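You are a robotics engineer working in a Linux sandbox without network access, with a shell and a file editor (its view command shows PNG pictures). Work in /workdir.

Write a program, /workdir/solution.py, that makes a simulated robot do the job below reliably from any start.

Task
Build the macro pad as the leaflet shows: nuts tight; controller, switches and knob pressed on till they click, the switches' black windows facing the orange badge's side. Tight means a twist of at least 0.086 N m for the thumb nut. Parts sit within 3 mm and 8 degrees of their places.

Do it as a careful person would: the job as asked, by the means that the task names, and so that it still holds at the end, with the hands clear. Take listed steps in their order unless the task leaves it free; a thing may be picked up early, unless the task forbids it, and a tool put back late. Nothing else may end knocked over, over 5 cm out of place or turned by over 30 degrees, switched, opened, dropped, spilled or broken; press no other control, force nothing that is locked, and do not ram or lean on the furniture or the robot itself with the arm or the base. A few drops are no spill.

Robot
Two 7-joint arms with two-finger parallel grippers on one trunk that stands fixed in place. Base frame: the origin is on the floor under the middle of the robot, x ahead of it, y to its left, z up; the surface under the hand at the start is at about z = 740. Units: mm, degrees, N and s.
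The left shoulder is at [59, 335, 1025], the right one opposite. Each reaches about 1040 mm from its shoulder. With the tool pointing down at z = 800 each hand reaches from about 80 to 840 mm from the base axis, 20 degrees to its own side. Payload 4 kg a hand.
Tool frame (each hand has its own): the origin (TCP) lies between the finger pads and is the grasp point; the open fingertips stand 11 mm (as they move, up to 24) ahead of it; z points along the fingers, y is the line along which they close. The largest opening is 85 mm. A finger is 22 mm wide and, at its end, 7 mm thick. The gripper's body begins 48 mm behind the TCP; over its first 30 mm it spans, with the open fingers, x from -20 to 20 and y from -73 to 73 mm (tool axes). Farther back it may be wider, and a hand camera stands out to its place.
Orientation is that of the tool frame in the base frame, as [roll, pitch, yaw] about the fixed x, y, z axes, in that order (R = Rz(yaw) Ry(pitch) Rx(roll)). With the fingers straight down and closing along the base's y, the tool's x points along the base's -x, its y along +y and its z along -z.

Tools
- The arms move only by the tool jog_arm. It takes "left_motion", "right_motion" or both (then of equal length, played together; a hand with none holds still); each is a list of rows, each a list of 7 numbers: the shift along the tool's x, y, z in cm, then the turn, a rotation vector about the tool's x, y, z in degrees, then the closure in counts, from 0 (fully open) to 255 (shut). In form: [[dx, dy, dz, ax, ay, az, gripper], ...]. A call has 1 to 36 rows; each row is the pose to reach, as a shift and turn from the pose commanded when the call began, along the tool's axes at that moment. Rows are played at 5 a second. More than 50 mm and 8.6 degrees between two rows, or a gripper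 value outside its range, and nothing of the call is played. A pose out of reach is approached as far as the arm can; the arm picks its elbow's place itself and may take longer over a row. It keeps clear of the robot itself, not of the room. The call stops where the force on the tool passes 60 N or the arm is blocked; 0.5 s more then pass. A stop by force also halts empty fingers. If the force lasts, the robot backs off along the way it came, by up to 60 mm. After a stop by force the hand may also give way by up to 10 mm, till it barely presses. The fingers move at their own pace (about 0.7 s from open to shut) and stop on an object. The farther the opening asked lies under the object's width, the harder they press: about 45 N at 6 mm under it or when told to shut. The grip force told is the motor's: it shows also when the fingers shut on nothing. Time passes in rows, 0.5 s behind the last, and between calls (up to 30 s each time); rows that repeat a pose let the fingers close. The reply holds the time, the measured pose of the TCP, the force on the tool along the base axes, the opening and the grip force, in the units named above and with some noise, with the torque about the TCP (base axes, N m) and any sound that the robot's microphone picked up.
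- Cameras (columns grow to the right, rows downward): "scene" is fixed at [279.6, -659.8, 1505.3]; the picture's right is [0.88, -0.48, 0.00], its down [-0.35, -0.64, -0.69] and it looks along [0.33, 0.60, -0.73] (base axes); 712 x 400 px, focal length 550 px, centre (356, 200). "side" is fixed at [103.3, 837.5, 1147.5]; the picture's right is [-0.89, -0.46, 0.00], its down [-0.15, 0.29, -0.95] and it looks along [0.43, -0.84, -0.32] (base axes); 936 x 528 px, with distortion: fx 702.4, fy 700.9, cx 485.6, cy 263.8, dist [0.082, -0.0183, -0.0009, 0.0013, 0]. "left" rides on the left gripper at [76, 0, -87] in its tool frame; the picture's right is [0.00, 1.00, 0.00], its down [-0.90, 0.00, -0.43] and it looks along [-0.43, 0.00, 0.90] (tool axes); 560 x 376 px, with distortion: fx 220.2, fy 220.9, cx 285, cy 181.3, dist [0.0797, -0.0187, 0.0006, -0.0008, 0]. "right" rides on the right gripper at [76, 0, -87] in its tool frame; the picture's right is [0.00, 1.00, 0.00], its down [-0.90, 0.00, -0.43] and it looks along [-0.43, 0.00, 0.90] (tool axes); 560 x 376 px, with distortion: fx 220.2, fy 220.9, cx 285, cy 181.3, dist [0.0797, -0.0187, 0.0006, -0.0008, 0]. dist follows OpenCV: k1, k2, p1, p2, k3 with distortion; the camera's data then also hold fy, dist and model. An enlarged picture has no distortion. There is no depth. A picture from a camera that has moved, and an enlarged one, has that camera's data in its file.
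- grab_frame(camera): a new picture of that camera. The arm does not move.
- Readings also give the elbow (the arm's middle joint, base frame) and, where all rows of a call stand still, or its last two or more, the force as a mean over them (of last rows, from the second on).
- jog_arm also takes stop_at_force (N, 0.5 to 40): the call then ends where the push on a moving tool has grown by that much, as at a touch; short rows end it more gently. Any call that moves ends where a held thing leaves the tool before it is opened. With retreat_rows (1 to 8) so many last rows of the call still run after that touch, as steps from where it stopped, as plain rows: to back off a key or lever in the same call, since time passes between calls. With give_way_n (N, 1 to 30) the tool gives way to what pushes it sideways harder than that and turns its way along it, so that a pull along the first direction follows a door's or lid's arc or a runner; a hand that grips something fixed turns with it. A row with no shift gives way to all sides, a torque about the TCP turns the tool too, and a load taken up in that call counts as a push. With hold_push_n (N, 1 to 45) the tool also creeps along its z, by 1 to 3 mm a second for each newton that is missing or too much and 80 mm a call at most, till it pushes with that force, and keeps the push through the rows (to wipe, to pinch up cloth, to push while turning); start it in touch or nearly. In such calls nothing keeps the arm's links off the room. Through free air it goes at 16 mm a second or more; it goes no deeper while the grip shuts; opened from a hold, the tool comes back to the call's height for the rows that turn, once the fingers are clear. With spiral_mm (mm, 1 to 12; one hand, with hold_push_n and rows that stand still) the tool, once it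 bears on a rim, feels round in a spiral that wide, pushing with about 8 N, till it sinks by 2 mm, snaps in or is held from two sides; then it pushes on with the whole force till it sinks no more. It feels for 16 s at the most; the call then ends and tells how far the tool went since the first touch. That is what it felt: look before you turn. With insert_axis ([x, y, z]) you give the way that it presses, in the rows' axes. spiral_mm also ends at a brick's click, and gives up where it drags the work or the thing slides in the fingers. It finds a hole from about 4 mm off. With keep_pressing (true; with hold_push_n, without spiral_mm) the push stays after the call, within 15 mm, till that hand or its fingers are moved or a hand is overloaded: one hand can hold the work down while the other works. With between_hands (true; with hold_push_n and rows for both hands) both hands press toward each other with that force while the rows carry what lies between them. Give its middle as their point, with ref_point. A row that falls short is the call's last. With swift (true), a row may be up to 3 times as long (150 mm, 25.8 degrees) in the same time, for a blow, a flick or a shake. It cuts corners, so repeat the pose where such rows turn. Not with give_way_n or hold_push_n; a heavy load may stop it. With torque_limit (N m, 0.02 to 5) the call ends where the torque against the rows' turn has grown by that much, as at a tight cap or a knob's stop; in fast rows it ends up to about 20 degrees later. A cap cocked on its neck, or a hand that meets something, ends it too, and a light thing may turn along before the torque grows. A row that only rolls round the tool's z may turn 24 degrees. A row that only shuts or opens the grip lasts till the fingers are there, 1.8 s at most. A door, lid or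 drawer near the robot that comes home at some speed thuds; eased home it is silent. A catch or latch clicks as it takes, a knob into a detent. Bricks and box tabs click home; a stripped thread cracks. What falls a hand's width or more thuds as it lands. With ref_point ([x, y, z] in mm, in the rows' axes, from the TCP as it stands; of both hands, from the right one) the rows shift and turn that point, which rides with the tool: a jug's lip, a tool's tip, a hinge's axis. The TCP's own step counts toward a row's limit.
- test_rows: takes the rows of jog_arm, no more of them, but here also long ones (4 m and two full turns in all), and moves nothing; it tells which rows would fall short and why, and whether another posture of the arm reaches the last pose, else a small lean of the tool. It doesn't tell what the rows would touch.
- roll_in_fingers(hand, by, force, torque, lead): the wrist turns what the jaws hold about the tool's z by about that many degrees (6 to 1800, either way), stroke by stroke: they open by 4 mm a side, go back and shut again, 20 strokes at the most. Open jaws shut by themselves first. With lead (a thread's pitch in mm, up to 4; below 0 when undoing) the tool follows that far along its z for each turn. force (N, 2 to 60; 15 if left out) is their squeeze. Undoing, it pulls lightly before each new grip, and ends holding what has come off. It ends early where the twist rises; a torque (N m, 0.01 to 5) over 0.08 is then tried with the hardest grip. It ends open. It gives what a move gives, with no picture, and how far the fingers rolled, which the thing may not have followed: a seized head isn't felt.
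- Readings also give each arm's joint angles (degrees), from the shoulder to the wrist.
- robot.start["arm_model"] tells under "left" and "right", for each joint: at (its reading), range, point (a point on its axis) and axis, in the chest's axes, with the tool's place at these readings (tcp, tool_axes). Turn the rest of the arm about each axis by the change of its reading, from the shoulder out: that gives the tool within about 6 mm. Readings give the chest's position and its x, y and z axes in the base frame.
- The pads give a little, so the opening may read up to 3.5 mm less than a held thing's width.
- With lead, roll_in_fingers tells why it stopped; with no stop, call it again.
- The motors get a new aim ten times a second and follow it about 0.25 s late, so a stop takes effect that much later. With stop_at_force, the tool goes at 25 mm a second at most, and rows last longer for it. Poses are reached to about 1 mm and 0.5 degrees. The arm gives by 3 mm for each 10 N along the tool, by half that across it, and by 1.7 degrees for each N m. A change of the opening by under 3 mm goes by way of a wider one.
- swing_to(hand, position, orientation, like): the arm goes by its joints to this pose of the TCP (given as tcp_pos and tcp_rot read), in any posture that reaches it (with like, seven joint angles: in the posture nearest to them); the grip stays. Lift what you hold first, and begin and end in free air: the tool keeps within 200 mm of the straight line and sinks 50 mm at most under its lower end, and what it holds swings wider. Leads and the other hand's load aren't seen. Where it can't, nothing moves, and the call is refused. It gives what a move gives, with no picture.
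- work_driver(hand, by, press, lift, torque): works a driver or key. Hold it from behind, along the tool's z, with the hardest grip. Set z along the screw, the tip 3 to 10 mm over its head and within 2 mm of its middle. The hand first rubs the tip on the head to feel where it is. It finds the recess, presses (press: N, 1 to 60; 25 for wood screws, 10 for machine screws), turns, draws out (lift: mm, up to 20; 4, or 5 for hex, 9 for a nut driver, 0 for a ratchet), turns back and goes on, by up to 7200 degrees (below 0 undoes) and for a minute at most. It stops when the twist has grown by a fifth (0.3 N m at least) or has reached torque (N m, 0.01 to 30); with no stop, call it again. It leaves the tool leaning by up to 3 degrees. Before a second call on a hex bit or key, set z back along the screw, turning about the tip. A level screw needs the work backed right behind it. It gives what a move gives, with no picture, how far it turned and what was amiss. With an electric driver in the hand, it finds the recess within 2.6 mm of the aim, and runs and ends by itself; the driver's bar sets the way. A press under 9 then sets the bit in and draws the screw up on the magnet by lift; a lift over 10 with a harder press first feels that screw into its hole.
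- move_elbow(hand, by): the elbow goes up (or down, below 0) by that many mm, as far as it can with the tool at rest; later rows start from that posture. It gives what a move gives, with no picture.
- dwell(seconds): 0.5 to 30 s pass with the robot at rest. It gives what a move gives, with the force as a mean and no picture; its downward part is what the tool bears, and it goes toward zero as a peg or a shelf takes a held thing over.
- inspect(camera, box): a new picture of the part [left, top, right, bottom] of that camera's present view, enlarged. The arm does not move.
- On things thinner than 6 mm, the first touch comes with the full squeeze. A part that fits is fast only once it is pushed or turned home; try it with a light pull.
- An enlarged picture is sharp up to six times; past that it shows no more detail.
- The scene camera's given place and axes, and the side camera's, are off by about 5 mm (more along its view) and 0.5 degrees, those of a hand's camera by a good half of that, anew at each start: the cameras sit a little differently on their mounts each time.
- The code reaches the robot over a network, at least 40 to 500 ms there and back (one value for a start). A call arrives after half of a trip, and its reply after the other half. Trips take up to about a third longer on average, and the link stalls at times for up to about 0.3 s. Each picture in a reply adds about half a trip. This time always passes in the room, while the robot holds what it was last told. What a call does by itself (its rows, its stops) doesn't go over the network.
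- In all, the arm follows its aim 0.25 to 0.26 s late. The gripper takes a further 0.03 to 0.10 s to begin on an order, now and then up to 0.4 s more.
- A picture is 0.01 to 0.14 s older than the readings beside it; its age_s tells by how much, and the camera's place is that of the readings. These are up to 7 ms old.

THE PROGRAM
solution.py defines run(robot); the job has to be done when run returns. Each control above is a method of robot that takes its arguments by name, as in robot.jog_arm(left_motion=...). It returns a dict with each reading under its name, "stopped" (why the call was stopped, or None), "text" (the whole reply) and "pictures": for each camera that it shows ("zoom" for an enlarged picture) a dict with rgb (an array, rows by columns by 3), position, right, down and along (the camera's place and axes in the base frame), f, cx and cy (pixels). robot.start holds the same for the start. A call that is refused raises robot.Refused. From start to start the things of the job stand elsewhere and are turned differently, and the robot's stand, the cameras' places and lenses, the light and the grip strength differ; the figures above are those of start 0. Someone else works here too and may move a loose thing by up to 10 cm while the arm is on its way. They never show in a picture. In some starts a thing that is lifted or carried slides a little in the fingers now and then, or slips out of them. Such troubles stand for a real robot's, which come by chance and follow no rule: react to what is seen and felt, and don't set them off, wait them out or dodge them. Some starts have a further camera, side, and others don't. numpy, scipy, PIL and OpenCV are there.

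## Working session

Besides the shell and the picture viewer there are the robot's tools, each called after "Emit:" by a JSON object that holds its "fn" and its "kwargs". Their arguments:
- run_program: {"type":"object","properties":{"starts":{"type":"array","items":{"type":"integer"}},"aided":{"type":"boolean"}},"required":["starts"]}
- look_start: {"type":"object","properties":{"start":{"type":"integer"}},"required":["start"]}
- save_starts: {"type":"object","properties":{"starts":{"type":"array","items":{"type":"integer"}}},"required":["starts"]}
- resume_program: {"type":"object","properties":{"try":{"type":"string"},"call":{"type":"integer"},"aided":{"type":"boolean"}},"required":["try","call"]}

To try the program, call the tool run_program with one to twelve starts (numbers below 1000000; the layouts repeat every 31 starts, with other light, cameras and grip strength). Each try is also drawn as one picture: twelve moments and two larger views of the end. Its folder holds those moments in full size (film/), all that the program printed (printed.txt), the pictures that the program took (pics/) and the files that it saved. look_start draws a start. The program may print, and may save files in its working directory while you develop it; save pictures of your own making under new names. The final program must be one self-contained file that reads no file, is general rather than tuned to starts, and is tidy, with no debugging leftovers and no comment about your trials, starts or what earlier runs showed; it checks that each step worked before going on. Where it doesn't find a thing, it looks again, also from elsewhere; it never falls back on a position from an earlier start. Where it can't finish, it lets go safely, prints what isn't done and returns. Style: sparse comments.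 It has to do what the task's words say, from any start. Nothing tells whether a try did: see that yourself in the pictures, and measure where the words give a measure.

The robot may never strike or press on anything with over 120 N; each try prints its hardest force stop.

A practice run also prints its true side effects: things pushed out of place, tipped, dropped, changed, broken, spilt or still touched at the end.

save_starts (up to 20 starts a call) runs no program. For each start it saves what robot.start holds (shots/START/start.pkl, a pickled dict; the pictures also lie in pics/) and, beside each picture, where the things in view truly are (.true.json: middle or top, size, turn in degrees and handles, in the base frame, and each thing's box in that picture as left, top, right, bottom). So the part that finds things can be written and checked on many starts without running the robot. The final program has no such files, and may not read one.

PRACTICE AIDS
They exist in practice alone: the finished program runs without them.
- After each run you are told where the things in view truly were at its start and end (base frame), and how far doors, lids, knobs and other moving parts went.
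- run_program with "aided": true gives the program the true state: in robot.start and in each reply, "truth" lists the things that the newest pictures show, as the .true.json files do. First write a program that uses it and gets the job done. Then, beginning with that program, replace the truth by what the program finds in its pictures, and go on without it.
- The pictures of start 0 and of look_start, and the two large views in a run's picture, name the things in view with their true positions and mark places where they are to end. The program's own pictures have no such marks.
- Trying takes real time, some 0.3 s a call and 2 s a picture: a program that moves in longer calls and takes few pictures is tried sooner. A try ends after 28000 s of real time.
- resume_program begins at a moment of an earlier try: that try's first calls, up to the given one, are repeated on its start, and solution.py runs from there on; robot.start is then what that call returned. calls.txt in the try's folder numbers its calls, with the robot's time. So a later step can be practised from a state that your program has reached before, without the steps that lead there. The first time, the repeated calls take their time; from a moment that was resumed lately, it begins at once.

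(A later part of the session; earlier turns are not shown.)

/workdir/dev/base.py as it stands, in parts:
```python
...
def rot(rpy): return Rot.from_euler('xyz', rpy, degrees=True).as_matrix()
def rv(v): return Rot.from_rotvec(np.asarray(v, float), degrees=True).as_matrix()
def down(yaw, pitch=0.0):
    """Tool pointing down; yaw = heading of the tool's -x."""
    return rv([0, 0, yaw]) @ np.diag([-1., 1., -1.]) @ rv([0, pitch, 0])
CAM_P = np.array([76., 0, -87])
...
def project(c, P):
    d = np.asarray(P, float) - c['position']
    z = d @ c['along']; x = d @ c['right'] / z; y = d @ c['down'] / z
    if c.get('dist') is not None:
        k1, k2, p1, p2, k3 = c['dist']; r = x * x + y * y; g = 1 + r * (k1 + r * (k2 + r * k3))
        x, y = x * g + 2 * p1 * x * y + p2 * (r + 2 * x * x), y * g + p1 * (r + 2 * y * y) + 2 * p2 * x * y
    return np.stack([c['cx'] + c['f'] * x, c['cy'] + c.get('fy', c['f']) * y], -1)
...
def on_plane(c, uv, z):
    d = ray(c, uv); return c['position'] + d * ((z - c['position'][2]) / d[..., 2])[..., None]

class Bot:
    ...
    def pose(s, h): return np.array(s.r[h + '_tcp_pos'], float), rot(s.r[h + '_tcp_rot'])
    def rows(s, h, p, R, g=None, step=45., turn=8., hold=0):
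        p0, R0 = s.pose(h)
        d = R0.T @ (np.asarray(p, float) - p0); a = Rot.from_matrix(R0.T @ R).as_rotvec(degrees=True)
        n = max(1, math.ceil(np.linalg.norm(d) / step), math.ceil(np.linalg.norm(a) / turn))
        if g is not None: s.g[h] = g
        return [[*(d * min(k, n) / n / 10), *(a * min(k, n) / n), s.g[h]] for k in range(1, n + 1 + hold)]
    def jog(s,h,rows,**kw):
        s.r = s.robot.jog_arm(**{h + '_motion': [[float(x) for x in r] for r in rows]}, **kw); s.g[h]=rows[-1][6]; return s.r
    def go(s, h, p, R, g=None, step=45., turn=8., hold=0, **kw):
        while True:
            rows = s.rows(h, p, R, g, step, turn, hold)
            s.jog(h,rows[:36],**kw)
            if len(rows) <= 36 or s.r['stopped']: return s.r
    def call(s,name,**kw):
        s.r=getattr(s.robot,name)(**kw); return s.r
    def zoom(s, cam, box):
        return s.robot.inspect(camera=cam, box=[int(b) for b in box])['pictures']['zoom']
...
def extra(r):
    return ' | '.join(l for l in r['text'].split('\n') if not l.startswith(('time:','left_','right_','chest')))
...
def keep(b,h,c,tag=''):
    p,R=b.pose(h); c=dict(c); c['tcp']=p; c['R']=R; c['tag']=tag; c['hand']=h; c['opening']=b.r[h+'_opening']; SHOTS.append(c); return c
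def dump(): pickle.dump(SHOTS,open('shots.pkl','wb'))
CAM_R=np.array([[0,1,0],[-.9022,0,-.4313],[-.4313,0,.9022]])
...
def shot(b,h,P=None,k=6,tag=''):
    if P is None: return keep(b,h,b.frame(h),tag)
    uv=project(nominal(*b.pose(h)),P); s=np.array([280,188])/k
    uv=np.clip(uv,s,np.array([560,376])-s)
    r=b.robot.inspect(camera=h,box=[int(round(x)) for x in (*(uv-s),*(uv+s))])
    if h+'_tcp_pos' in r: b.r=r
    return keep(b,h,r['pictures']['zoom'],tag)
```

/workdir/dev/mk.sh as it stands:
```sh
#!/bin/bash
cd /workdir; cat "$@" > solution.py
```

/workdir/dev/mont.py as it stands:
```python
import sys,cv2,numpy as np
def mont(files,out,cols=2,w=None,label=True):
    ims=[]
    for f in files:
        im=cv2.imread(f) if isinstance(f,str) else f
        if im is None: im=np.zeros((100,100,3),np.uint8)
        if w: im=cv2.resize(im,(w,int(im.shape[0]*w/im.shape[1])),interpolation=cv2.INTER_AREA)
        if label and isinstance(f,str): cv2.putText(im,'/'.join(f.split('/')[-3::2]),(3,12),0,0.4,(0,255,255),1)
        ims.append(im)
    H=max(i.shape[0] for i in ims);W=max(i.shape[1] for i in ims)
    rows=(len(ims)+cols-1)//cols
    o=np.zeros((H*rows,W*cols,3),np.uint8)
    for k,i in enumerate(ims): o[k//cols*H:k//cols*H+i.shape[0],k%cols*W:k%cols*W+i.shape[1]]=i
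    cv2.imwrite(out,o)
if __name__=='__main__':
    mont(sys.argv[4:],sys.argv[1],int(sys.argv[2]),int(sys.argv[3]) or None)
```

View /workdir/dev/m2.png

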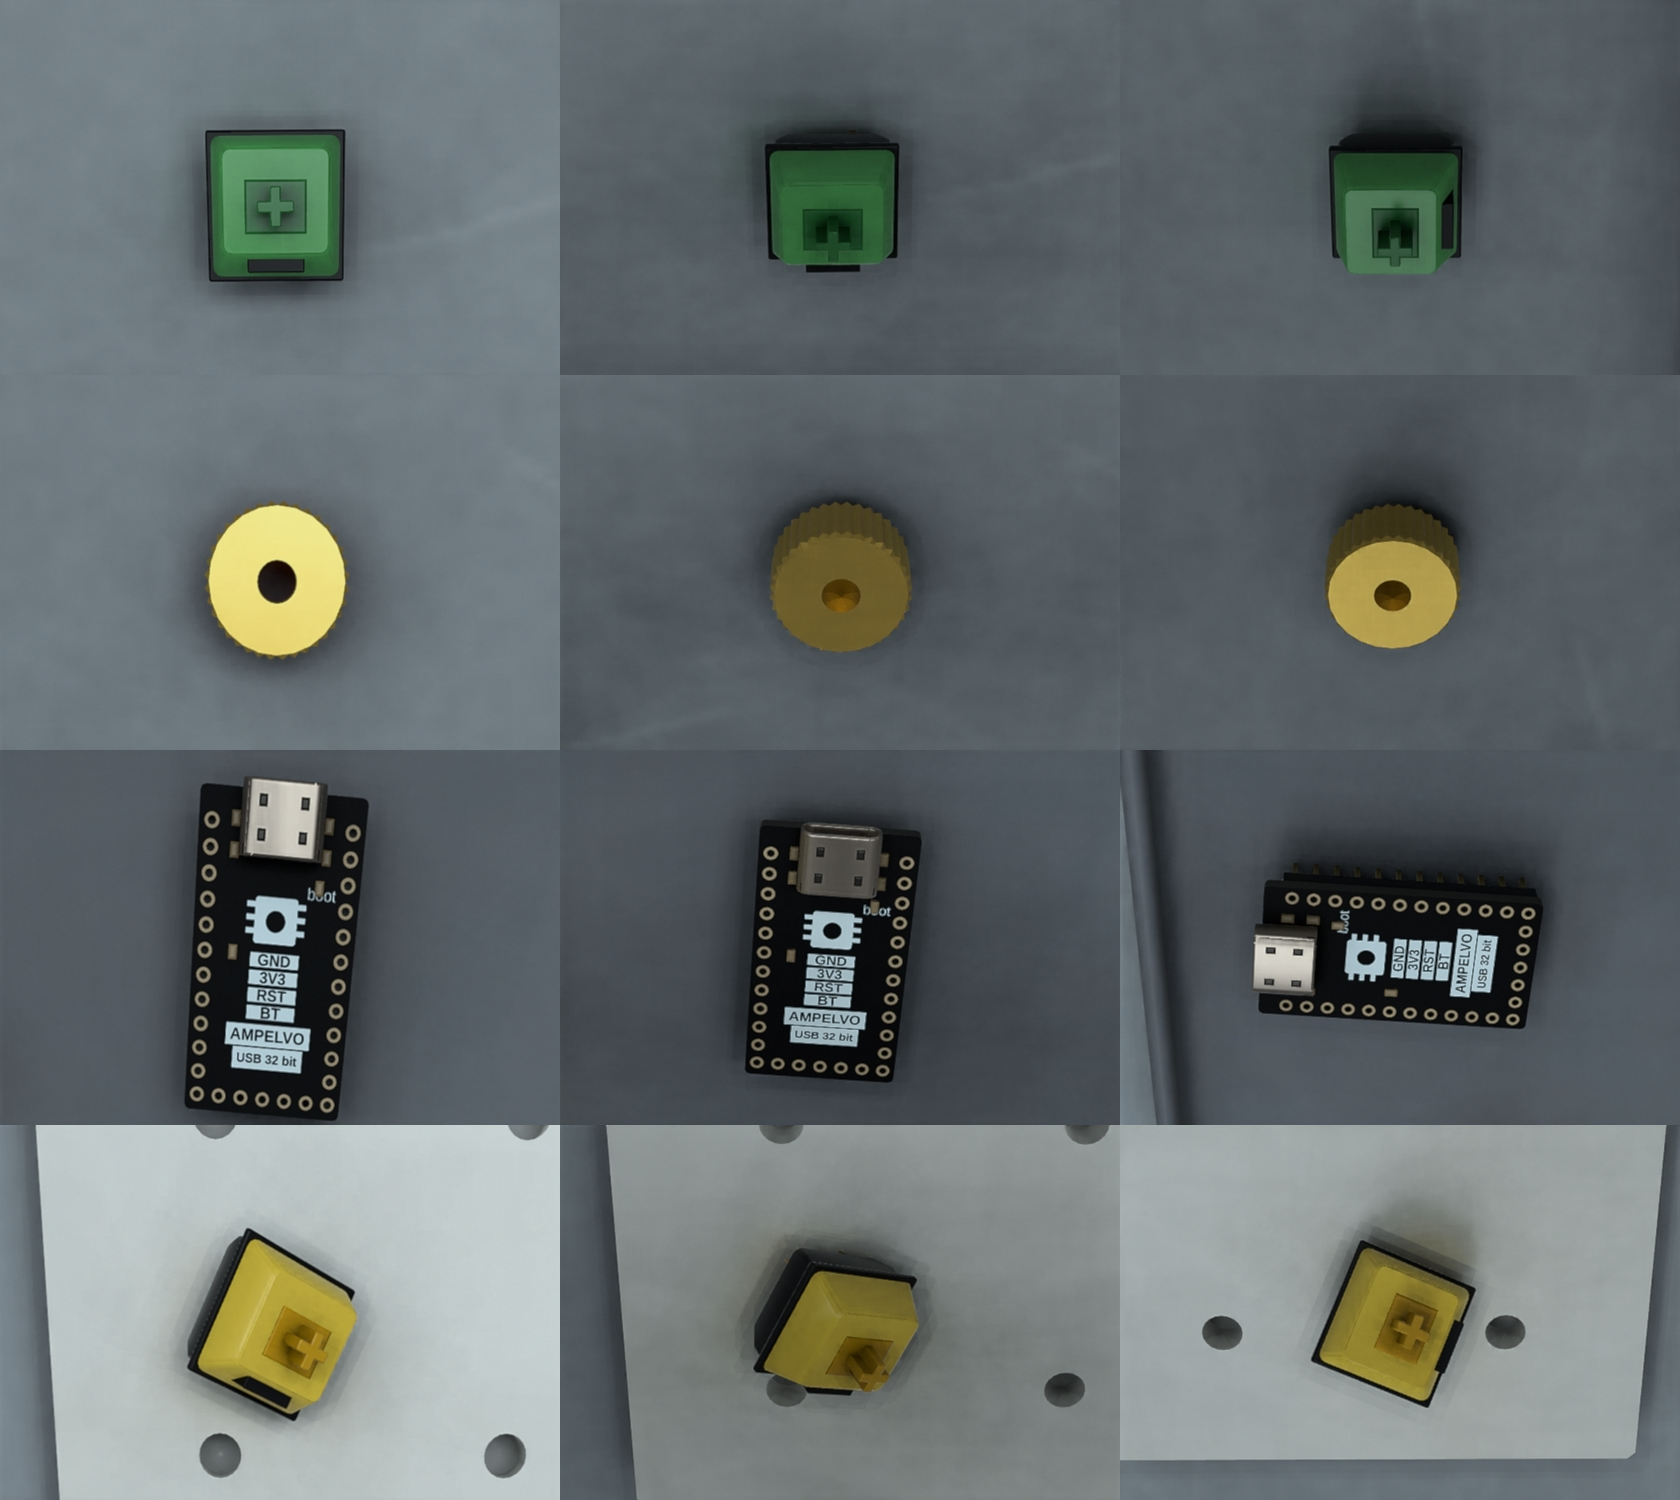

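```bash
cd /workdir; cat > dev/ba0.py <<'E'
import sys,glob; sys.path.insert(0,'/workdir/dev')
from base import *
from scipy.optimize import least_squares
S=pickle.load(open(glob.glob('runs/005*/shots.pkl')[0],'rb'))
def ortho(c,ctr,z,res,n):
    g=(np.arange(n)-n/2)*res
    X,Y=np.meshgrid(g+ctr[0],g+ctr[1],indexing='ij')
    uv=project(c,np.stack([X,Y,np.full_like(X,z)],-1)).astype(np.float32)
    return cv2.remap(c['rgb'],uv[...,0],uv[...,1],cv2.INTER_CUBIC),uv
V=[s for s in S if s['tag']=='calz']
ims=[ortho(c,(560,-200),748,0.4,600)[0] for c in V]
from mont import mont
mont([i[...,::-1] for i in ims],'dev/m1.png',3,w=450)
E
python3 dev/ba0.py
```

```text
(no output)
```

View /workdir/dev/m1.png

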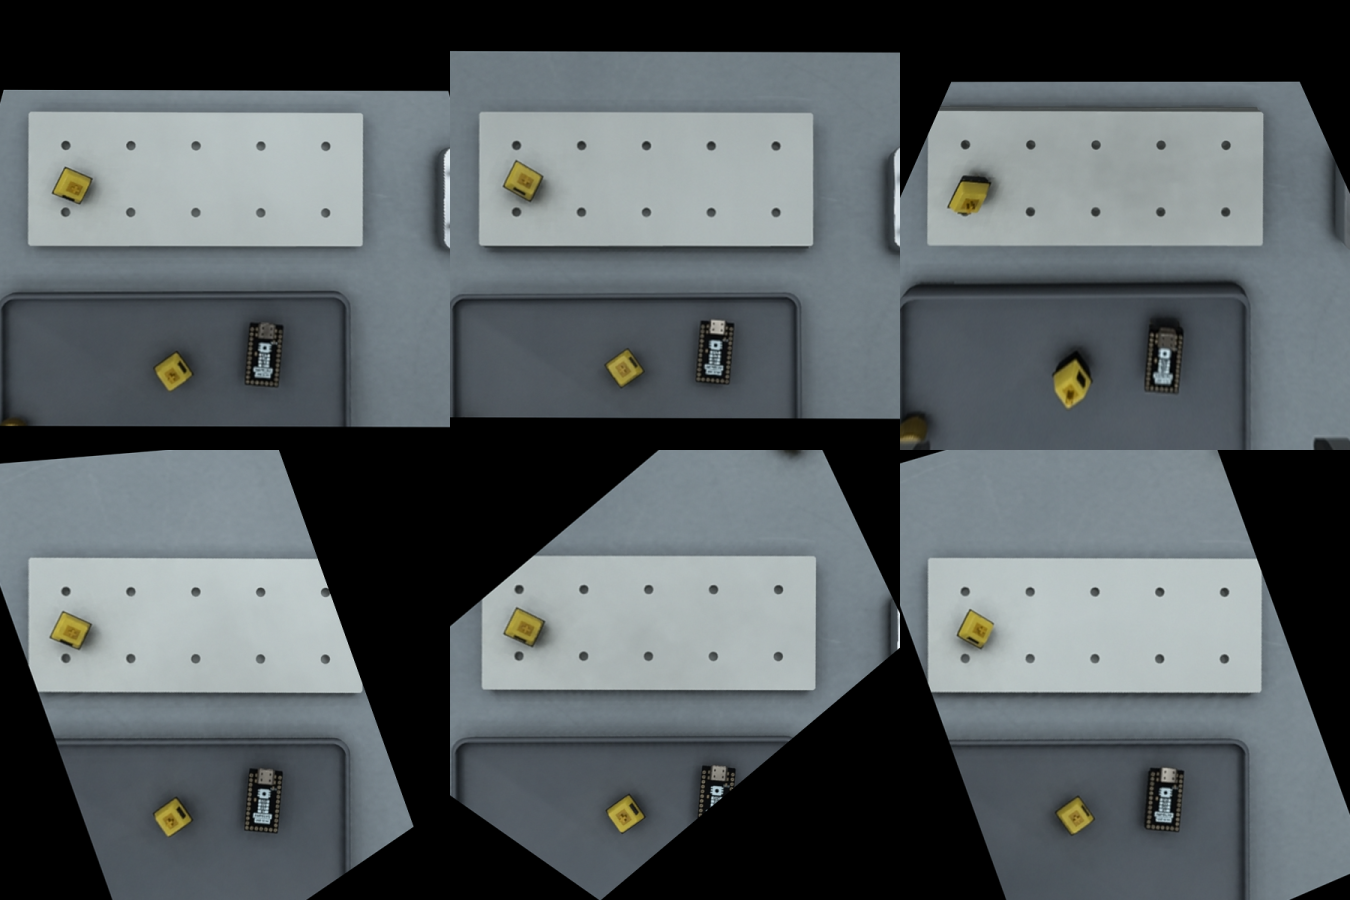

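```bash
cd /workdir; cat >> dev/ba0.py <<'E'
obs=[]
res=0.15;n=1500;ctr=np.array([540,-210.])
H0=np.array([[560+(a-225)*240/450,-200+(b-225)*240/450] for a in(146,212) for b in (66,131,196,261,326)])
for vi,c in enumerate(V):
    for j,h in enumerate(H0):
        if j==5: continue
        im,uv=ortho(c,h,748,0.1,140)
        if uv.min()<0 or uv[...,0].max()>559 or uv[...,1].max()>375: continue
        g=im.mean(2); bg=np.median(g); m=(g<bg*0.8).astype(np.uint8)
        cs,_=cv2.findContours(m,cv2.RETR_EXTERNAL,cv2.CHAIN_APPROX_NONE); k=max(cs,key=len)
        M=cv2.moments(k); p=h+(np.array([M['m01'],M['m10']])/M['m00']-70)*0.1
        obs.append((vi,j,project(c,[*p,748])))
        if j==2: print(p,2*np.sqrt(M['m00']/np.pi)*.1)
def cam(c,x,mode):
    c=dict(c)
    if mode==0:
        A=np.array([c['right'],c['down'],c['along']]); R=A.T@CAM_R; p=c['position']-R@CAM_P
    else: R=c['R'];p=c['tcp']
    c['position']=p+R@(CAM_P+x[:3]); A=(R@rv(x[3:6])@CAM_R.T).T
    c['right'],c['down'],c['along']=A
    return c
for mode in(0,1):
    def f(x):
        C=[cam(c,x,mode) for c in V]
        return np.concatenate([on_plane(C[v],uv,x[6]+x[7]*H0[j][0]*0)[:2]-x[8+2*j:10+2*j] for v,j,uv in obs])
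    r=least_squares(f,np.r_[np.zeros(6),748,0,H0.ravel()])
    np.set_printoptions(precision=2,suppress=True,linewidth=150)
    print(mode,r.x[:7],np.sqrt(np.mean(r.fun**2)))
    e=r.fun.reshape(-1,2)
    print([e[[o[0]==v for o in obs]].mean(0) for v in range(6)])
    print(r.x[8:].reshape(-1,2)[:5].tolist())
E
python3 dev/ba0.py
```

```text
[ 517.56656468 -215.64650688] 4.9968217370901415
[ 517.53248479 -215.40148281] 4.975755515233365
[ 517.14543691 -215.65008435] 5.01589607188654
[ 515.47636937 -215.74109379] 4.991085221947574
[ 514.2155641  -214.21384615] 4.98278748516688
[ 515.47470094 -216.1719267 ] 5.001278922068062
0 [  1.55   1.55  -1.3    0.07  -0.01  -0.08 747.59] 0.11473346350218949
[array([ 0.07, -0.11]), array([-0.07,  0.12]), array([ 0.01, -0.07]), array([0.09, 0.23]), array([-0.05, -0.03]), array([-0.04, -0.11])]
[[515.7609422376555, -284.31304037283604], [515.8016981987473, -249.33849445726304], [515.8310197138198, -214.40551277032267], [515.8798468391217, -179.50909817622517], [515.8927574065477, -144.69854993128033]]
1 [  1.8    0.46   0.5   -0.13   0.01  -0.22 747.48] 0.11712244795912534
[array([-0.02, -0.11]), array([0.07, 0.15]), array([-0.02, -0.07]), array([0.2 , 0.06]), array([-0.03, -0.04]), array([-0.19,  0.03])]
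[[515.5517083207446, -284.3822224951249], [515.4509436183996, -249.65119783068027], [515.3389735914609, -214.9418634383332], [515.2464809503181, -180.24926461961545], [515.072530551341, -145.57215450305094]]
```

```bash
cd /workdir; cat > dev/t.py <<'E'
import sys,glob; sys.path.insert(0,'/workdir/dev')
from base import *
np.set_printoptions(precision=2,suppress=True,linewidth=150)
S=pickle.load(open(glob.glob('runs/005*/shots.pkl')[0],'rb'))
for c in S[1:12:2]+S[12:]:
    A=np.array([c['right'],c['down'],c['along']]); R=A.T@CAM_R; p=c['position']-R@CAM_P
    print(c['tcp'],np.degrees(np.arctan2(-c['R'][1,0],-c['R'][0,0])).round(),'base',p-c['tcp'],Rot.from_matrix(R@c['R'].T).as_rotvec(degrees=True),'tool',c['R'].T@(p-c['tcp']),Rot.from_matrix(c['R'].T@R).as_rotvec(degrees=True))
for s in range(8):
  st=pickle.load(open(f'shots/{s}/start.pkl','rb'))
  for h in('left','right'):
    c=st['pictures'][h];p0=np.array(st[h+'_tcp_pos']);R0=rot(st[h+'_tcp_rot'])
    A=np.array([c['right'],c['down'],c['along']]); R=A.T@CAM_R; p=c['position']-R@CAM_P
    print(s,h,p-p0,Rot.from_matrix(R@R0.T).as_rotvec(degrees=True),c['f'],c['cx'],c['cy'],c.get('dist'), np.array(st['arm_model'][h]['tcp'])+st['chest position']-p0)
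E
python3 dev/t.py
```

```text
[ 617.8 -200.   899.3] -0.0 base [0.21 0.08 0.  ] [-0.01 -0.11 -0.16] tool [-0.21  0.08 -0.  ] [ 0.01 -0.11  0.16]
[ 651.1 -199.4  883.1] -0.0 base [-0.13  0.25 -0.32] [-0.01 -0.01 -0.08] tool [0.   0.24 0.35] [-0.02 -0.01  0.08]
[ 538.7 -200.5  859.7] 0.0 base [ 0.45  0.24 -0.62] [-0.02  0.02 -0.14] tool [-0.21  0.24  0.74] [0.06 0.02 0.12]
[ 581.9 -256.2  880.5] -70.0 base [ 0.16  0.8  -0.23] [ 0.08 -0.07 -0.01] tool [0.7  0.42 0.23] [-0.09  0.05  0.01]
[ 512.7 -239.9  879.7] -140.0 base [ 0.63  0.9  -0.67] [ 0.01 -0.1  -0.03] tool [ 1.06 -0.28  0.68] [-0.06  0.09  0.03]
[ 596.  -296.2  879.9] -70.0 base [0.23 0.79 0.  ] [-0.05 -0.05 -0.18] tool [0.62 0.49 0.22] [-0.09 -0.07  0.16]
[553.9 -28.8 826.1] -0.0 base [-0.13  0.17 -0.58] [ 0.01  0.01 -0.19] tool [0.13 0.17 0.58] [-0.01  0.02  0.19]
[472.3 -29.9 793.7] -0.0 base [ 0.73  0.62 -0.45] [ 0.05  0.12 -0.07] tool [-0.72  0.62  0.45] [-0.05  0.12  0.07]
[478.2 -18.  790.1] -90.0 base [ 0.18  1.02 -0.59] [ 0.05 -0.08 -0.11] tool [1.02 0.18 0.59] [-0.08  0.05  0.11]
[527.5  21.4 825.3] 0.0 base [ 0.1   0.32 -0.6 ] [-0.05  0.   -0.21] tool [-0.1   0.32  0.6 ] [ 0.05 -0.    0.21]
[450.2  20.5 790. ] -0.0 base [ 0.28  0.62 -0.02] [ 0.05  0.11 -0.12] tool [-0.28  0.62  0.02] [-0.05  0.11  0.12]
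[451.1  31.7 790.4] -90.0 base [ 0.55  0.81 -0.45] [ 0.08 -0.11 -0.01] tool [0.82 0.55 0.45] [-0.11  0.08  0.01]
[ 701.8 -178.4  827.1] 0.0 base [0.21 0.35 0.68] [-0.01 -0.   -0.21] tool [-0.21  0.35 -0.68] [ 0.01 -0.    0.21]
[ 628.2 -177.5  796.2] 0.0 base [-0.31  0.56 -0.35] [ 0.03  0.01 -0.13] tool [0.31 0.56 0.35] [-0.03  0.01  0.13]
[ 623.7 -168.6  797.7] -90.0 base [ 0.09  0.85 -0.22] [ 0.09 -0.06 -0.05] tool [0.85 0.09 0.22] [-0.06  0.1   0.05]
[ 613.5 -279.2  834.1] 0.0 base [0.31 0.85 0.  ] [-0.02 -0.01 -0.22] tool [-0.31  0.85 -0.  ] [ 0.02 -0.01  0.22]
[ 537.4 -278.1  799.3] -0.0 base [ 0.04  0.64 -0.2 ] [ 0.04  0.03 -0.09] tool [-0.04  0.64  0.2 ] [-0.04  0.03  0.09]
[ 537.3 -270.1  801.3] -90.0 base [ 0.06  1.01 -0.44] [ 0.04 -0.11 -0.05] tool [1.01 0.06 0.45] [-0.11  0.04  0.05]
0 left [0.23 0.11 0.32] [ 0.01 -0.02 -0.15] 220.2 285.0 181.3 [ 0.08 -0.02  0.   -0.    0.  ] [ 0.   0.2 -0.3]
0 right [ 0.11  0.49 -0.4 ] [ 0.   -0.01 -0.16] 220.2 285.0 181.3 [ 0.08 -0.02  0.   -0.    0.  ] [ 0.2  0.3 -0.2]
1 left [ 0.14 -0.18  0.14] [-0.07  0.    0.03] 220.2 285.0 181.3 [ 0.08 -0.02  0.   -0.    0.  ] [-0.2  0.1 -0.1]
1 right [ 0.31 -0.   -0.38] [-0.04 -0.01 -0.03] 220.2 285.0 181.3 [ 0.08 -0.02  0.   -0.    0.  ] [-0.2  0.  -0.2]
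2 left [-0.75 -0.27  0.24] [-0.15  0.07  0.04] 220.2 285.0 181.3 [ 0.08 -0.02  0.   -0.    0.  ] [ 0.2 -0.1  0.2]
2 right [-0.86 -0.71 -0.35] [-0.08  0.04  0.  ] 220.2 285.0 181.3 [ 0.08 -0.02  0.   -0.    0.  ] [0.1 0.  0.2]
3 left [-0.59  0.55 -0.17] [-0.03  0.16 -0.01] 220.2 285.0 181.3 [ 0.08 -0.02  0.   -0.    0.  ] [ 0.   0.  -0.1]
3 right [-1.04  0.31 -0.52] [ 0.05  0.09 -0.05] 220.2 285.0 181.3 [ 0.08 -0.02  0.   -0.    0.  ] [0.  0.1 0. ]
4 left [-0.78 -0.38  0.03] [0.12 0.05 0.02] 220.2 285.0 181.3 [ 0.08 -0.02  0.   -0.    0.  ] [-0.2  0.1 -0.1]
4 right [-0.3  -0.26 -0.4 ] [0.14 0.1  0.12] 220.2 285.0 181.3 [ 0.08 -0.02  0.   -0.    0.  ] [ 0.1  0.1 -0.2]
5 left [0.3  0.71 0.3 ] [0.05 0.07 0.09] 220.2 285.0 181.3 [ 0.08 -0.02  0.   -0.    0.  ] [0.1 0.1 0.1]
5 right [ 0.07  1.05 -0.51] [0.02 0.08 0.09] 220.2 285.0 181.3 [ 0.08 -0.02  0.   -0.    0.  ] [ 0.2  0.  -0. ]
6 left [ 0.3  -0.12  0.5 ] [-0.06  0.    0.06] 220.2 285.0 181.3 [ 0.08 -0.02  0.   -0.    0.  ] [-0.2  0.2  0.1]
6 right [ 0.28  0.24 -0.52] [-0.    0.01  0.04] 220.2 285.0 181.3 [ 0.08 -0.02  0.   -0.    0.  ] [-0.   0.1  0. ]
7 left [-0.91 -0.51 -0.01] [-0.02  0.08  0.02] 220.2 285.0 181.3 [ 0.08 -0.02  0.   -0.    0.  ] [-0.1 -0.2 -0.1]
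7 right [-0.42 -0.65 -0.42] [0.04 0.11 0.09] 220.2 285.0 181.3 [ 0.08 -0.02  0.   -0.    0.  ] [ 0.2 -0.1  0. ]
```

```bash
cd /workdir; cat > dev/e1.py <<'E'
def run(robot):
    b=Bot(robot); h='right'
    b.go('left',[500,400,1000],down(0))
    T=np.array([533,-197,748.])
    def obs(tag):
        p,R=b.pose(h)
        b.call('dwell',seconds=0.5); p1,R1=b.pose(h)
        c=shot(b,h,T,2,tag=tag); c['first']=(p,R)
        b.call('dwell',seconds=0.5); c['after']=b.pose(h); c['q']=b.r[h+'_joint angles']
    R=down(0)
    b.go(h,T+[20,0,100],R); b.go(h,T+[20,0,45],R); obs('arr')
    for d in [(.03,0,0),(.03,0,0),(.1,0,0),(-.03,0,0),(-.1,0,0),(0,.03,0),(0,.1,0),(0,-.05,0),(0,0,.05),(0,0,-.1)]:
        b.jog(h,[[*d,0,0,0,0]]); obs(str(d))
    for d in [(3,0,0),(-3,0,0),(0,3,0),(0,-3,0),(0,0,-3)]:
        b.jog(h,[[*d,0,0,0,0],[0,0,0,0,0,0,0]]); obs('ret'+str(d))
    for yaw,pitch in [(-45,0),(-90,0),(-135,0),(-180,0),(-270,0),(-180,25),(-180,-25),(-90,20),(0,-25),(0,0)]:
        R=down(yaw,pitch)
        b.go(h,T-20*R[:,0]-50*R[:,2],R); obs(str((yaw,pitch)))
    dump()
E
dev/mk.sh dev/base.py dev/e1.py
```

```text
(no output)
```

Emit:
{"fn": "run_program", "kwargs": {"starts": [0]}}

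```text
start 0: the program ran to its end; ended at 141 s after 106 calls; force stops 0; side effects: none; picture: runs/006_start0/film.png
truly, at the start (base frame, mm): steel base middle [543.0, 10.0, 754.0], turned -90.0 degrees; bottom frame middle [635.0, 303.0, 754.0], turned -78.0 degrees; pad circuit board middle [552.0, 285.0, 762.0], turned -78.0 degrees; spacer frame middle [469.0, 267.0, 754.0], turned -78.0 degrees; switch plate middle [718.0, 320.0, 753.0], turned -78.0 degrees; thumb nut middle [451.0, 21.0, 745.0], turned 120.0 degrees; thumb nut middle [390.0, -246.0, 745.0], turned 106.0 degrees; thumb nut middle [669.0, -313.0, 750.0], turned -146.0 degrees; thumb nut middle [344.0, -45.0, 745.0], turned 126.0 degrees; plug-in controller middle [626.0, -178.0, 750.0], turned 85.0 degrees; pad switch middle [630.0, -39.0, 747.0], turned -107.0 degrees; pad switch middle [640.0, 101.0, 747.0], turned -43.0 degrees; pad switch middle [706.0, -302.0, 751.0], turned 165.0 degrees; pad switch middle [537.0, -279.0, 755.0], turned 64.0 degrees; pad switch middle [476.0, -29.0, 747.0], turned 90.0 degrees; pad switch middle [670.0, -357.0, 747.0], turned 162.0 degrees
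truly, at the end (base frame, mm): steel base middle [543.0, 10.0, 754.0], turned -90.0 degrees; bottom frame middle [635.0, 303.0, 754.0], turned -78.0 degrees; pad circuit board middle [552.0, 285.0, 762.0], turned -78.0 degrees; spacer frame middle [469.0, 267.0, 754.0], turned -78.0 degrees; switch plate middle [718.0, 320.0, 753.0], turned -78.0 degrees; thumb nut middle [451.0, 21.0, 745.0], turned 120.0 degrees; thumb nut middle [390.0, -246.0, 745.0], turned 106.0 degrees; thumb nut middle [669.0, -313.0, 750.0], turned -146.0 degrees; thumb nut middle [344.0, -45.0, 745.0], turned 126.0 degrees; plug-in controller middle [626.0, -178.0, 750.0], turned 85.0 degrees; pad switch middle [630.0, -39.0, 747.0], turned -107.0 degrees; pad switch middle [640.0, 101.0, 747.0], turned -43.0 degrees; pad switch middle [706.0, -302.0, 751.0], turned 165.0 degrees; pad switch middle [537.0, -279.0, 755.0], turned 64.0 degrees; pad switch middle [476.0, -29.0, 747.0], turned 90.0 degrees; pad switch middle [670.0, -357.0, 747.0], turned 162.0 degrees
```

```bash
cd /workdir; cat > dev/ba1.py <<'E'
import sys,glob; sys.path.insert(0,'/workdir/dev')
from base import *
from scipy.optimize import least_squares
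np.set_printoptions(precision=2,suppress=True,linewidth=170)
V=pickle.load(open(glob.glob('runs/006*/shots.pkl')[0],'rb'))
def ortho(c,ctr,z,res,n):
    g=(np.arange(n)-n/2)*res
    X,Y=np.meshgrid(g+ctr[0],g+ctr[1],indexing='ij')
    uv=project(c,np.stack([X,Y,np.full_like(X,z)],-1)).astype(np.float32)
    return cv2.remap(c['rgb'],uv[...,0],uv[...,1],cv2.INTER_CUBIC),uv
H0=np.array([[x,-284.5+35*j] for x in(515.6,550.6) for j in range(5)])
obs=[]
for vi,c in enumerate(V):
    for j,h in enumerate(H0):
        if j in(0,5): continue
        im,uv=ortho(c,h,747.5,0.1,160)
        if uv.min()<0 or uv[...,0].max()>559 or uv[...,1].max()>375: continue
        g=im.mean(2); bg=np.median(g); m=(g<bg*0.82).astype(np.uint8)
        cs,_=cv2.findContours(m,cv2.RETR_EXTERNAL,cv2.CHAIN_APPROX_NONE)
        if not cs: continue
        k=max(cs,key=len)
        M=cv2.moments(k)
        if abs(2*np.sqrt(M['m00']/np.pi)*.1-5)>.3: continue
        p=h+(np.array([M['m01'],M['m10']])/M['m00']-80)*0.1
        obs.append((vi,j,project(c,[*p,747.5])))
def campose(c):
    A=np.array([c['right'],c['down'],c['along']]); R=A.T@CAM_R; return c['position']-R@CAM_P,R
def cam(c,x,mode):
    c=dict(c)
    p,R=[campose(c),(c['tcp'],c['R']),c['first'],c['after']][mode]
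    c['position']=p+R@(CAM_P+x[:3]); A=(R@rv(x[3:6])@CAM_R.T).T
    c['right'],c['down'],c['along']=A
    return c
E_=[]
for mode in(0,1,2,3):
    def f(x):
        C=[cam(c,x,mode) for c in V]
        return np.concatenate([on_plane(C[v],uv,x[6])[:2]-x[8+2*j:10+2*j] for v,j,uv in obs])
    r=least_squares(f,np.r_[np.zeros(6),748,0,H0.ravel()])
    print(mode,r.x[:7],np.sqrt(np.mean(r.fun**2)),r.x[8:].reshape(-1,2)[[1,4,6,9]].ravel())
    e=r.fun.reshape(-1,2)
    E_.append([e[[o[0]==v for o in obs]].mean(0) for v in range(len(V))])
for v,c in enumerate(V): print(c['tag'].ljust(18),sum(o[0]==v for o in obs),c['tcp'],c['first'][0]-c['tcp'],c['after'][0]-c['tcp'],'cam',campose(c)[0]-c['tcp'],'err',E_[0][v],E_[1][v])
E
python3 dev/ba1.py
```

```text
0 [  2.     0.24  -2.94  -0.29  -0.05   0.19 747.9 ] 0.10677785794624028 [ 515.12 -249.78  515.78 -144.13  551.35 -250.05  552.02 -144.33]
1 [  2.63  -0.08  -2.59  -0.28  -0.09  -0.06 748.01] 0.1281867402022123 [ 514.86 -250.47  514.78 -144.83  551.09 -250.49  551.01 -144.8 ]
2 [  5.37   0.61  -8.75  -0.23  -0.13   0.47 747.89] 0.22701535923814053 [ 513.45 -252.75  514.39 -142.18  551.39 -253.13  552.31 -142.51]
3 [  2.82  -0.08  -2.94  -0.28  -0.1   -0.06 748.02] 0.12560421723787646 [ 514.81 -250.62  514.72 -144.71  551.15 -250.64  551.05 -144.68]
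arr                8 [ 556.8 -195.9  792.7] [ 0.2 -0.3 -0.2] [0. 0. 0.] cam [-0.08  0.37 -0.28] err [0.14 0.  ] [0.27 0.05]
(0.03, 0, 0)       8 [ 556.  -196.9  792.9] [ 0.  -0.1  0. ] [0. 0. 0.] cam [ 0.11  0.57 -0.4 ] err [0.07 0.07] [ 0.05 -0.1 ]
(0.03, 0, 0)       8 [ 556.  -196.9  792.9] [0. 0. 0.] [0. 0. 0.] cam [ 0.12  0.47 -0.38] err [ 0.06 -0.03] [ 0.03 -0.09]
(0.1, 0, 0)        8 [ 554.  -197.   792.7] [ 0.  -0.1  0. ] [0. 0. 0.] cam [ 0.32  0.27 -0.38] err [ 0.07 -0.1 ] [-0.17  0.07]
(-0.03, 0, 0)      8 [ 554.  -197.   792.7] [0. 0. 0.] [0. 0. 0.] cam [ 0.33  0.27 -0.38] err [ 0.07 -0.1 ] [-0.18  0.07]
(-0.1, 0, 0)       8 [ 555.5 -196.8  793.5] [0.2 0.1 0.2] [0. 0. 0.] cam [ 0.2   0.68 -0.3 ] err [-0.01  0.13] [-0.15 -0.15]
(0, 0.03, 0)       8 [ 555.5 -196.8  793.5] [0. 0. 0.] [0. 0. 0.] cam [ 0.2   0.68 -0.3 ] err [-0.    0.12] [-0.14 -0.16]
(0, 0.1, 0)        8 [ 556.3 -195.8  793.5] [0.  0.1 0. ] [0.  0.1 0. ] cam [-0.15  0.49 -0.26] err [-0.05  0.08] [ 0.13 -0.01]
(0, -0.05, 0)      8 [ 555.7 -195.5  793.3] [-0.3  0.3  0.2] [0.1 0.  0. ] cam [-0.05  0.29 -0.27] err [-0.11  0.05] [-0.02  0.16]
(0, 0, 0.05)       8 [ 555.7 -195.7  792.7] [-0.1  0.  -0.2] [ 0.   0.  -0.1] cam [ 0.11  0.5  -0.5 ] err [0.1  0.05] [ 0.14 -0.04]
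(0, 0, -0.1)       8 [ 555.8 -195.6  793.6] [0.1 0.  0.2] [0. 0. 0.] cam [-0.07  0.39 -0.47] err [-0.05  0.01] [0.15 0.03]
ret(3, 0, 0)       8 [ 554.4 -194.8  791.4] [-0.1  0.3 -0.4] [ 0.   0.  -0.1] cam [ 0.12  0.4  -0.39] err [-0.07 -0.12] [-0.08 -0.1 ]
ret(-3, 0, 0)      8 [ 556.8 -194.3  792. ] [ 0.1 -0.3 -0.1] [0.  0.  0.1] cam [-0.11  0.41 -0.41] err [-0.22  0.11] [0.01 0.09]
ret(0, 3, 0)       8 [ 557.5 -194.2  793. ] [-0.1  0.1 -0.1] [0. 0. 0.] cam [ 0.23  0.34 -0.18] err [ 0.13 -0.09] [-0.09 -0.01]
ret(0, -3, 0)      8 [ 556.8 -194.7  794. ] [0.1 0.  0.2] [0. 0. 0.] cam [-0.16  0.21 -0.46] err [-0.05 -0.15] [0.24 0.06]
ret(0, 0, -3)      8 [ 557.1 -193.8  792.6] [0.3 0.4 0.6] [0. 0. 0.] cam [ 0.23  0.38 -0.27] err [0.05 0.  ] [-0.13  0.04]
(-45, 0)           7 [ 545.7 -212.7  798.6] [ 0.1 -0.2  0.2] [0.  0.  0.1] cam [-0.06  0.95  0.04] err [-0.02 -0.01] [0.03 0.02]
(-90, 0)           6 [ 532.2 -217.6  798.7] [-0.1  0.1  0.1] [0.1 0.  0. ] cam [ 0.61  0.83 -0.13] err [ 0.14 -0.11] [-0.09  0.28]
(-135, 0)          7 [ 519.3 -210.5  797.9] [0.1 0.2 0.2] [0.  0.  0.1] cam [ 0.46  0.99 -0.24] err [-0.26 -0.11] [ 0.16 -0.04]
(-180, 0)          8 [ 513.6 -197.6  797.9] [0.  0.2 0.2] [0. 0. 0.] cam [ 1.09  0.85 -0.67] err [0.11 0.02] [-0.03 -0.14]
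(-270, 0)          6 [ 533.3 -176.5  797.9] [-0.1  0.2  0. ] [-0.1  0.  -0.1] cam [ 0.66  0.11 -0.57] err [0.02 0.07] [0.05 0.15]
(-180, 25)         8 [ 492.3 -198.1  784.8] [-0.1  0.  -0.1] [0. 0. 0.] cam [ 1.07  0.63 -0.38] err [ 0.03 -0.2 ] [ 0.11 -0.05]
(-180, -25)        8 [ 536.8 -195.7  801.8] [0. 0. 0.] [0. 0. 0.] cam [ 0.59  0.77 -0.98] err [0.1  0.12] [-0.14 -0.  ]
(-90, 20)          6 [ 533.7 -233.3  787.9] [0.  0.2 0.3] [0. 0. 0.] cam [ 0.42  1.3  -0.06] err [-0.16  0.13] [-0.18 -0.05]
(0, -25)           8 [ 529.7 -196.8  802.5] [-0.2  0.1 -0.1] [0. 0. 0.] cam [ 0.23  0.25 -0.35] err [ 0.01 -0.08] [-0.2   0.12]
(0, 0)             8 [ 551.9 -197.6  796.8] [-0.5  0.2 -0.1] [ 0.   0.  -0.1] cam [-0.17  0.64 -0.58] err [-0.13  0.15] [ 0.21 -0.09]
```

```bash
cd /workdir; cat >> dev/base.py <<'E'
def go2(b,L,Rr):
    while True:
        a=b.rows('left',*L); c=b.rows('right',*Rr); n=max(len(a),len(c))
        def st(r): return [[float(x*(k+1)/n) for x in r[-1][:6]]+[r[-1][6]] for k in range(n)][:36]
        b.r=b.robot.jog_arm(left_motion=st(a),right_motion=st(c))
        if n<=36 or b.r['stopped']: return
E
cat > dev/e1.py <<'E'
def run(robot):
    b=Bot(robot)
    T={(t['name'],tuple(t['centre'])):t for t in robot.start['truth']}
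    for k,(x,pitch,yl,yr) in enumerate([(440,0,340,-110),(620,0,340,-110),(700,-14,340,-110),(700,-14,110,-340),(620,0,110,-340),(440,0,110,-340)]):
        go2(b,([x,yl,950],down(0,pitch)),([x,yr,950],down(0,pitch)))
        if extra(b.r).count('short'): print(k,extra(b.r))
        for h in('left','right'):
            keep(b,h,b.zoom(h,[145,10,425,198]),'survey')
    go2(b,([450,400,1000],down(0)),([450,-300,950],down(0)))
    keep(b,'right',b.zoom('scene',[400,60,712,330]),'leaf')
    n=0
    for t in T.values():
        P=np.array(t['centre'])
        if t['tilt']>10 and P[1]<0 and n<2 and math.hypot(P[0]-59,P[1]+335)<700:
            n+=1
            for yaw,dx,z in [(0,50,65),(0,-20,50),(-90,0,50)]:
                R=down(yaw)
                b.go('right',P-R[:,0]*dx+[0,0,z],R); shot(b,'right',P,6,tag='lying')['truth']=t
    dump()
E
dev/mk.sh dev/base.py dev/e1.py
```

```text
(no output)
```

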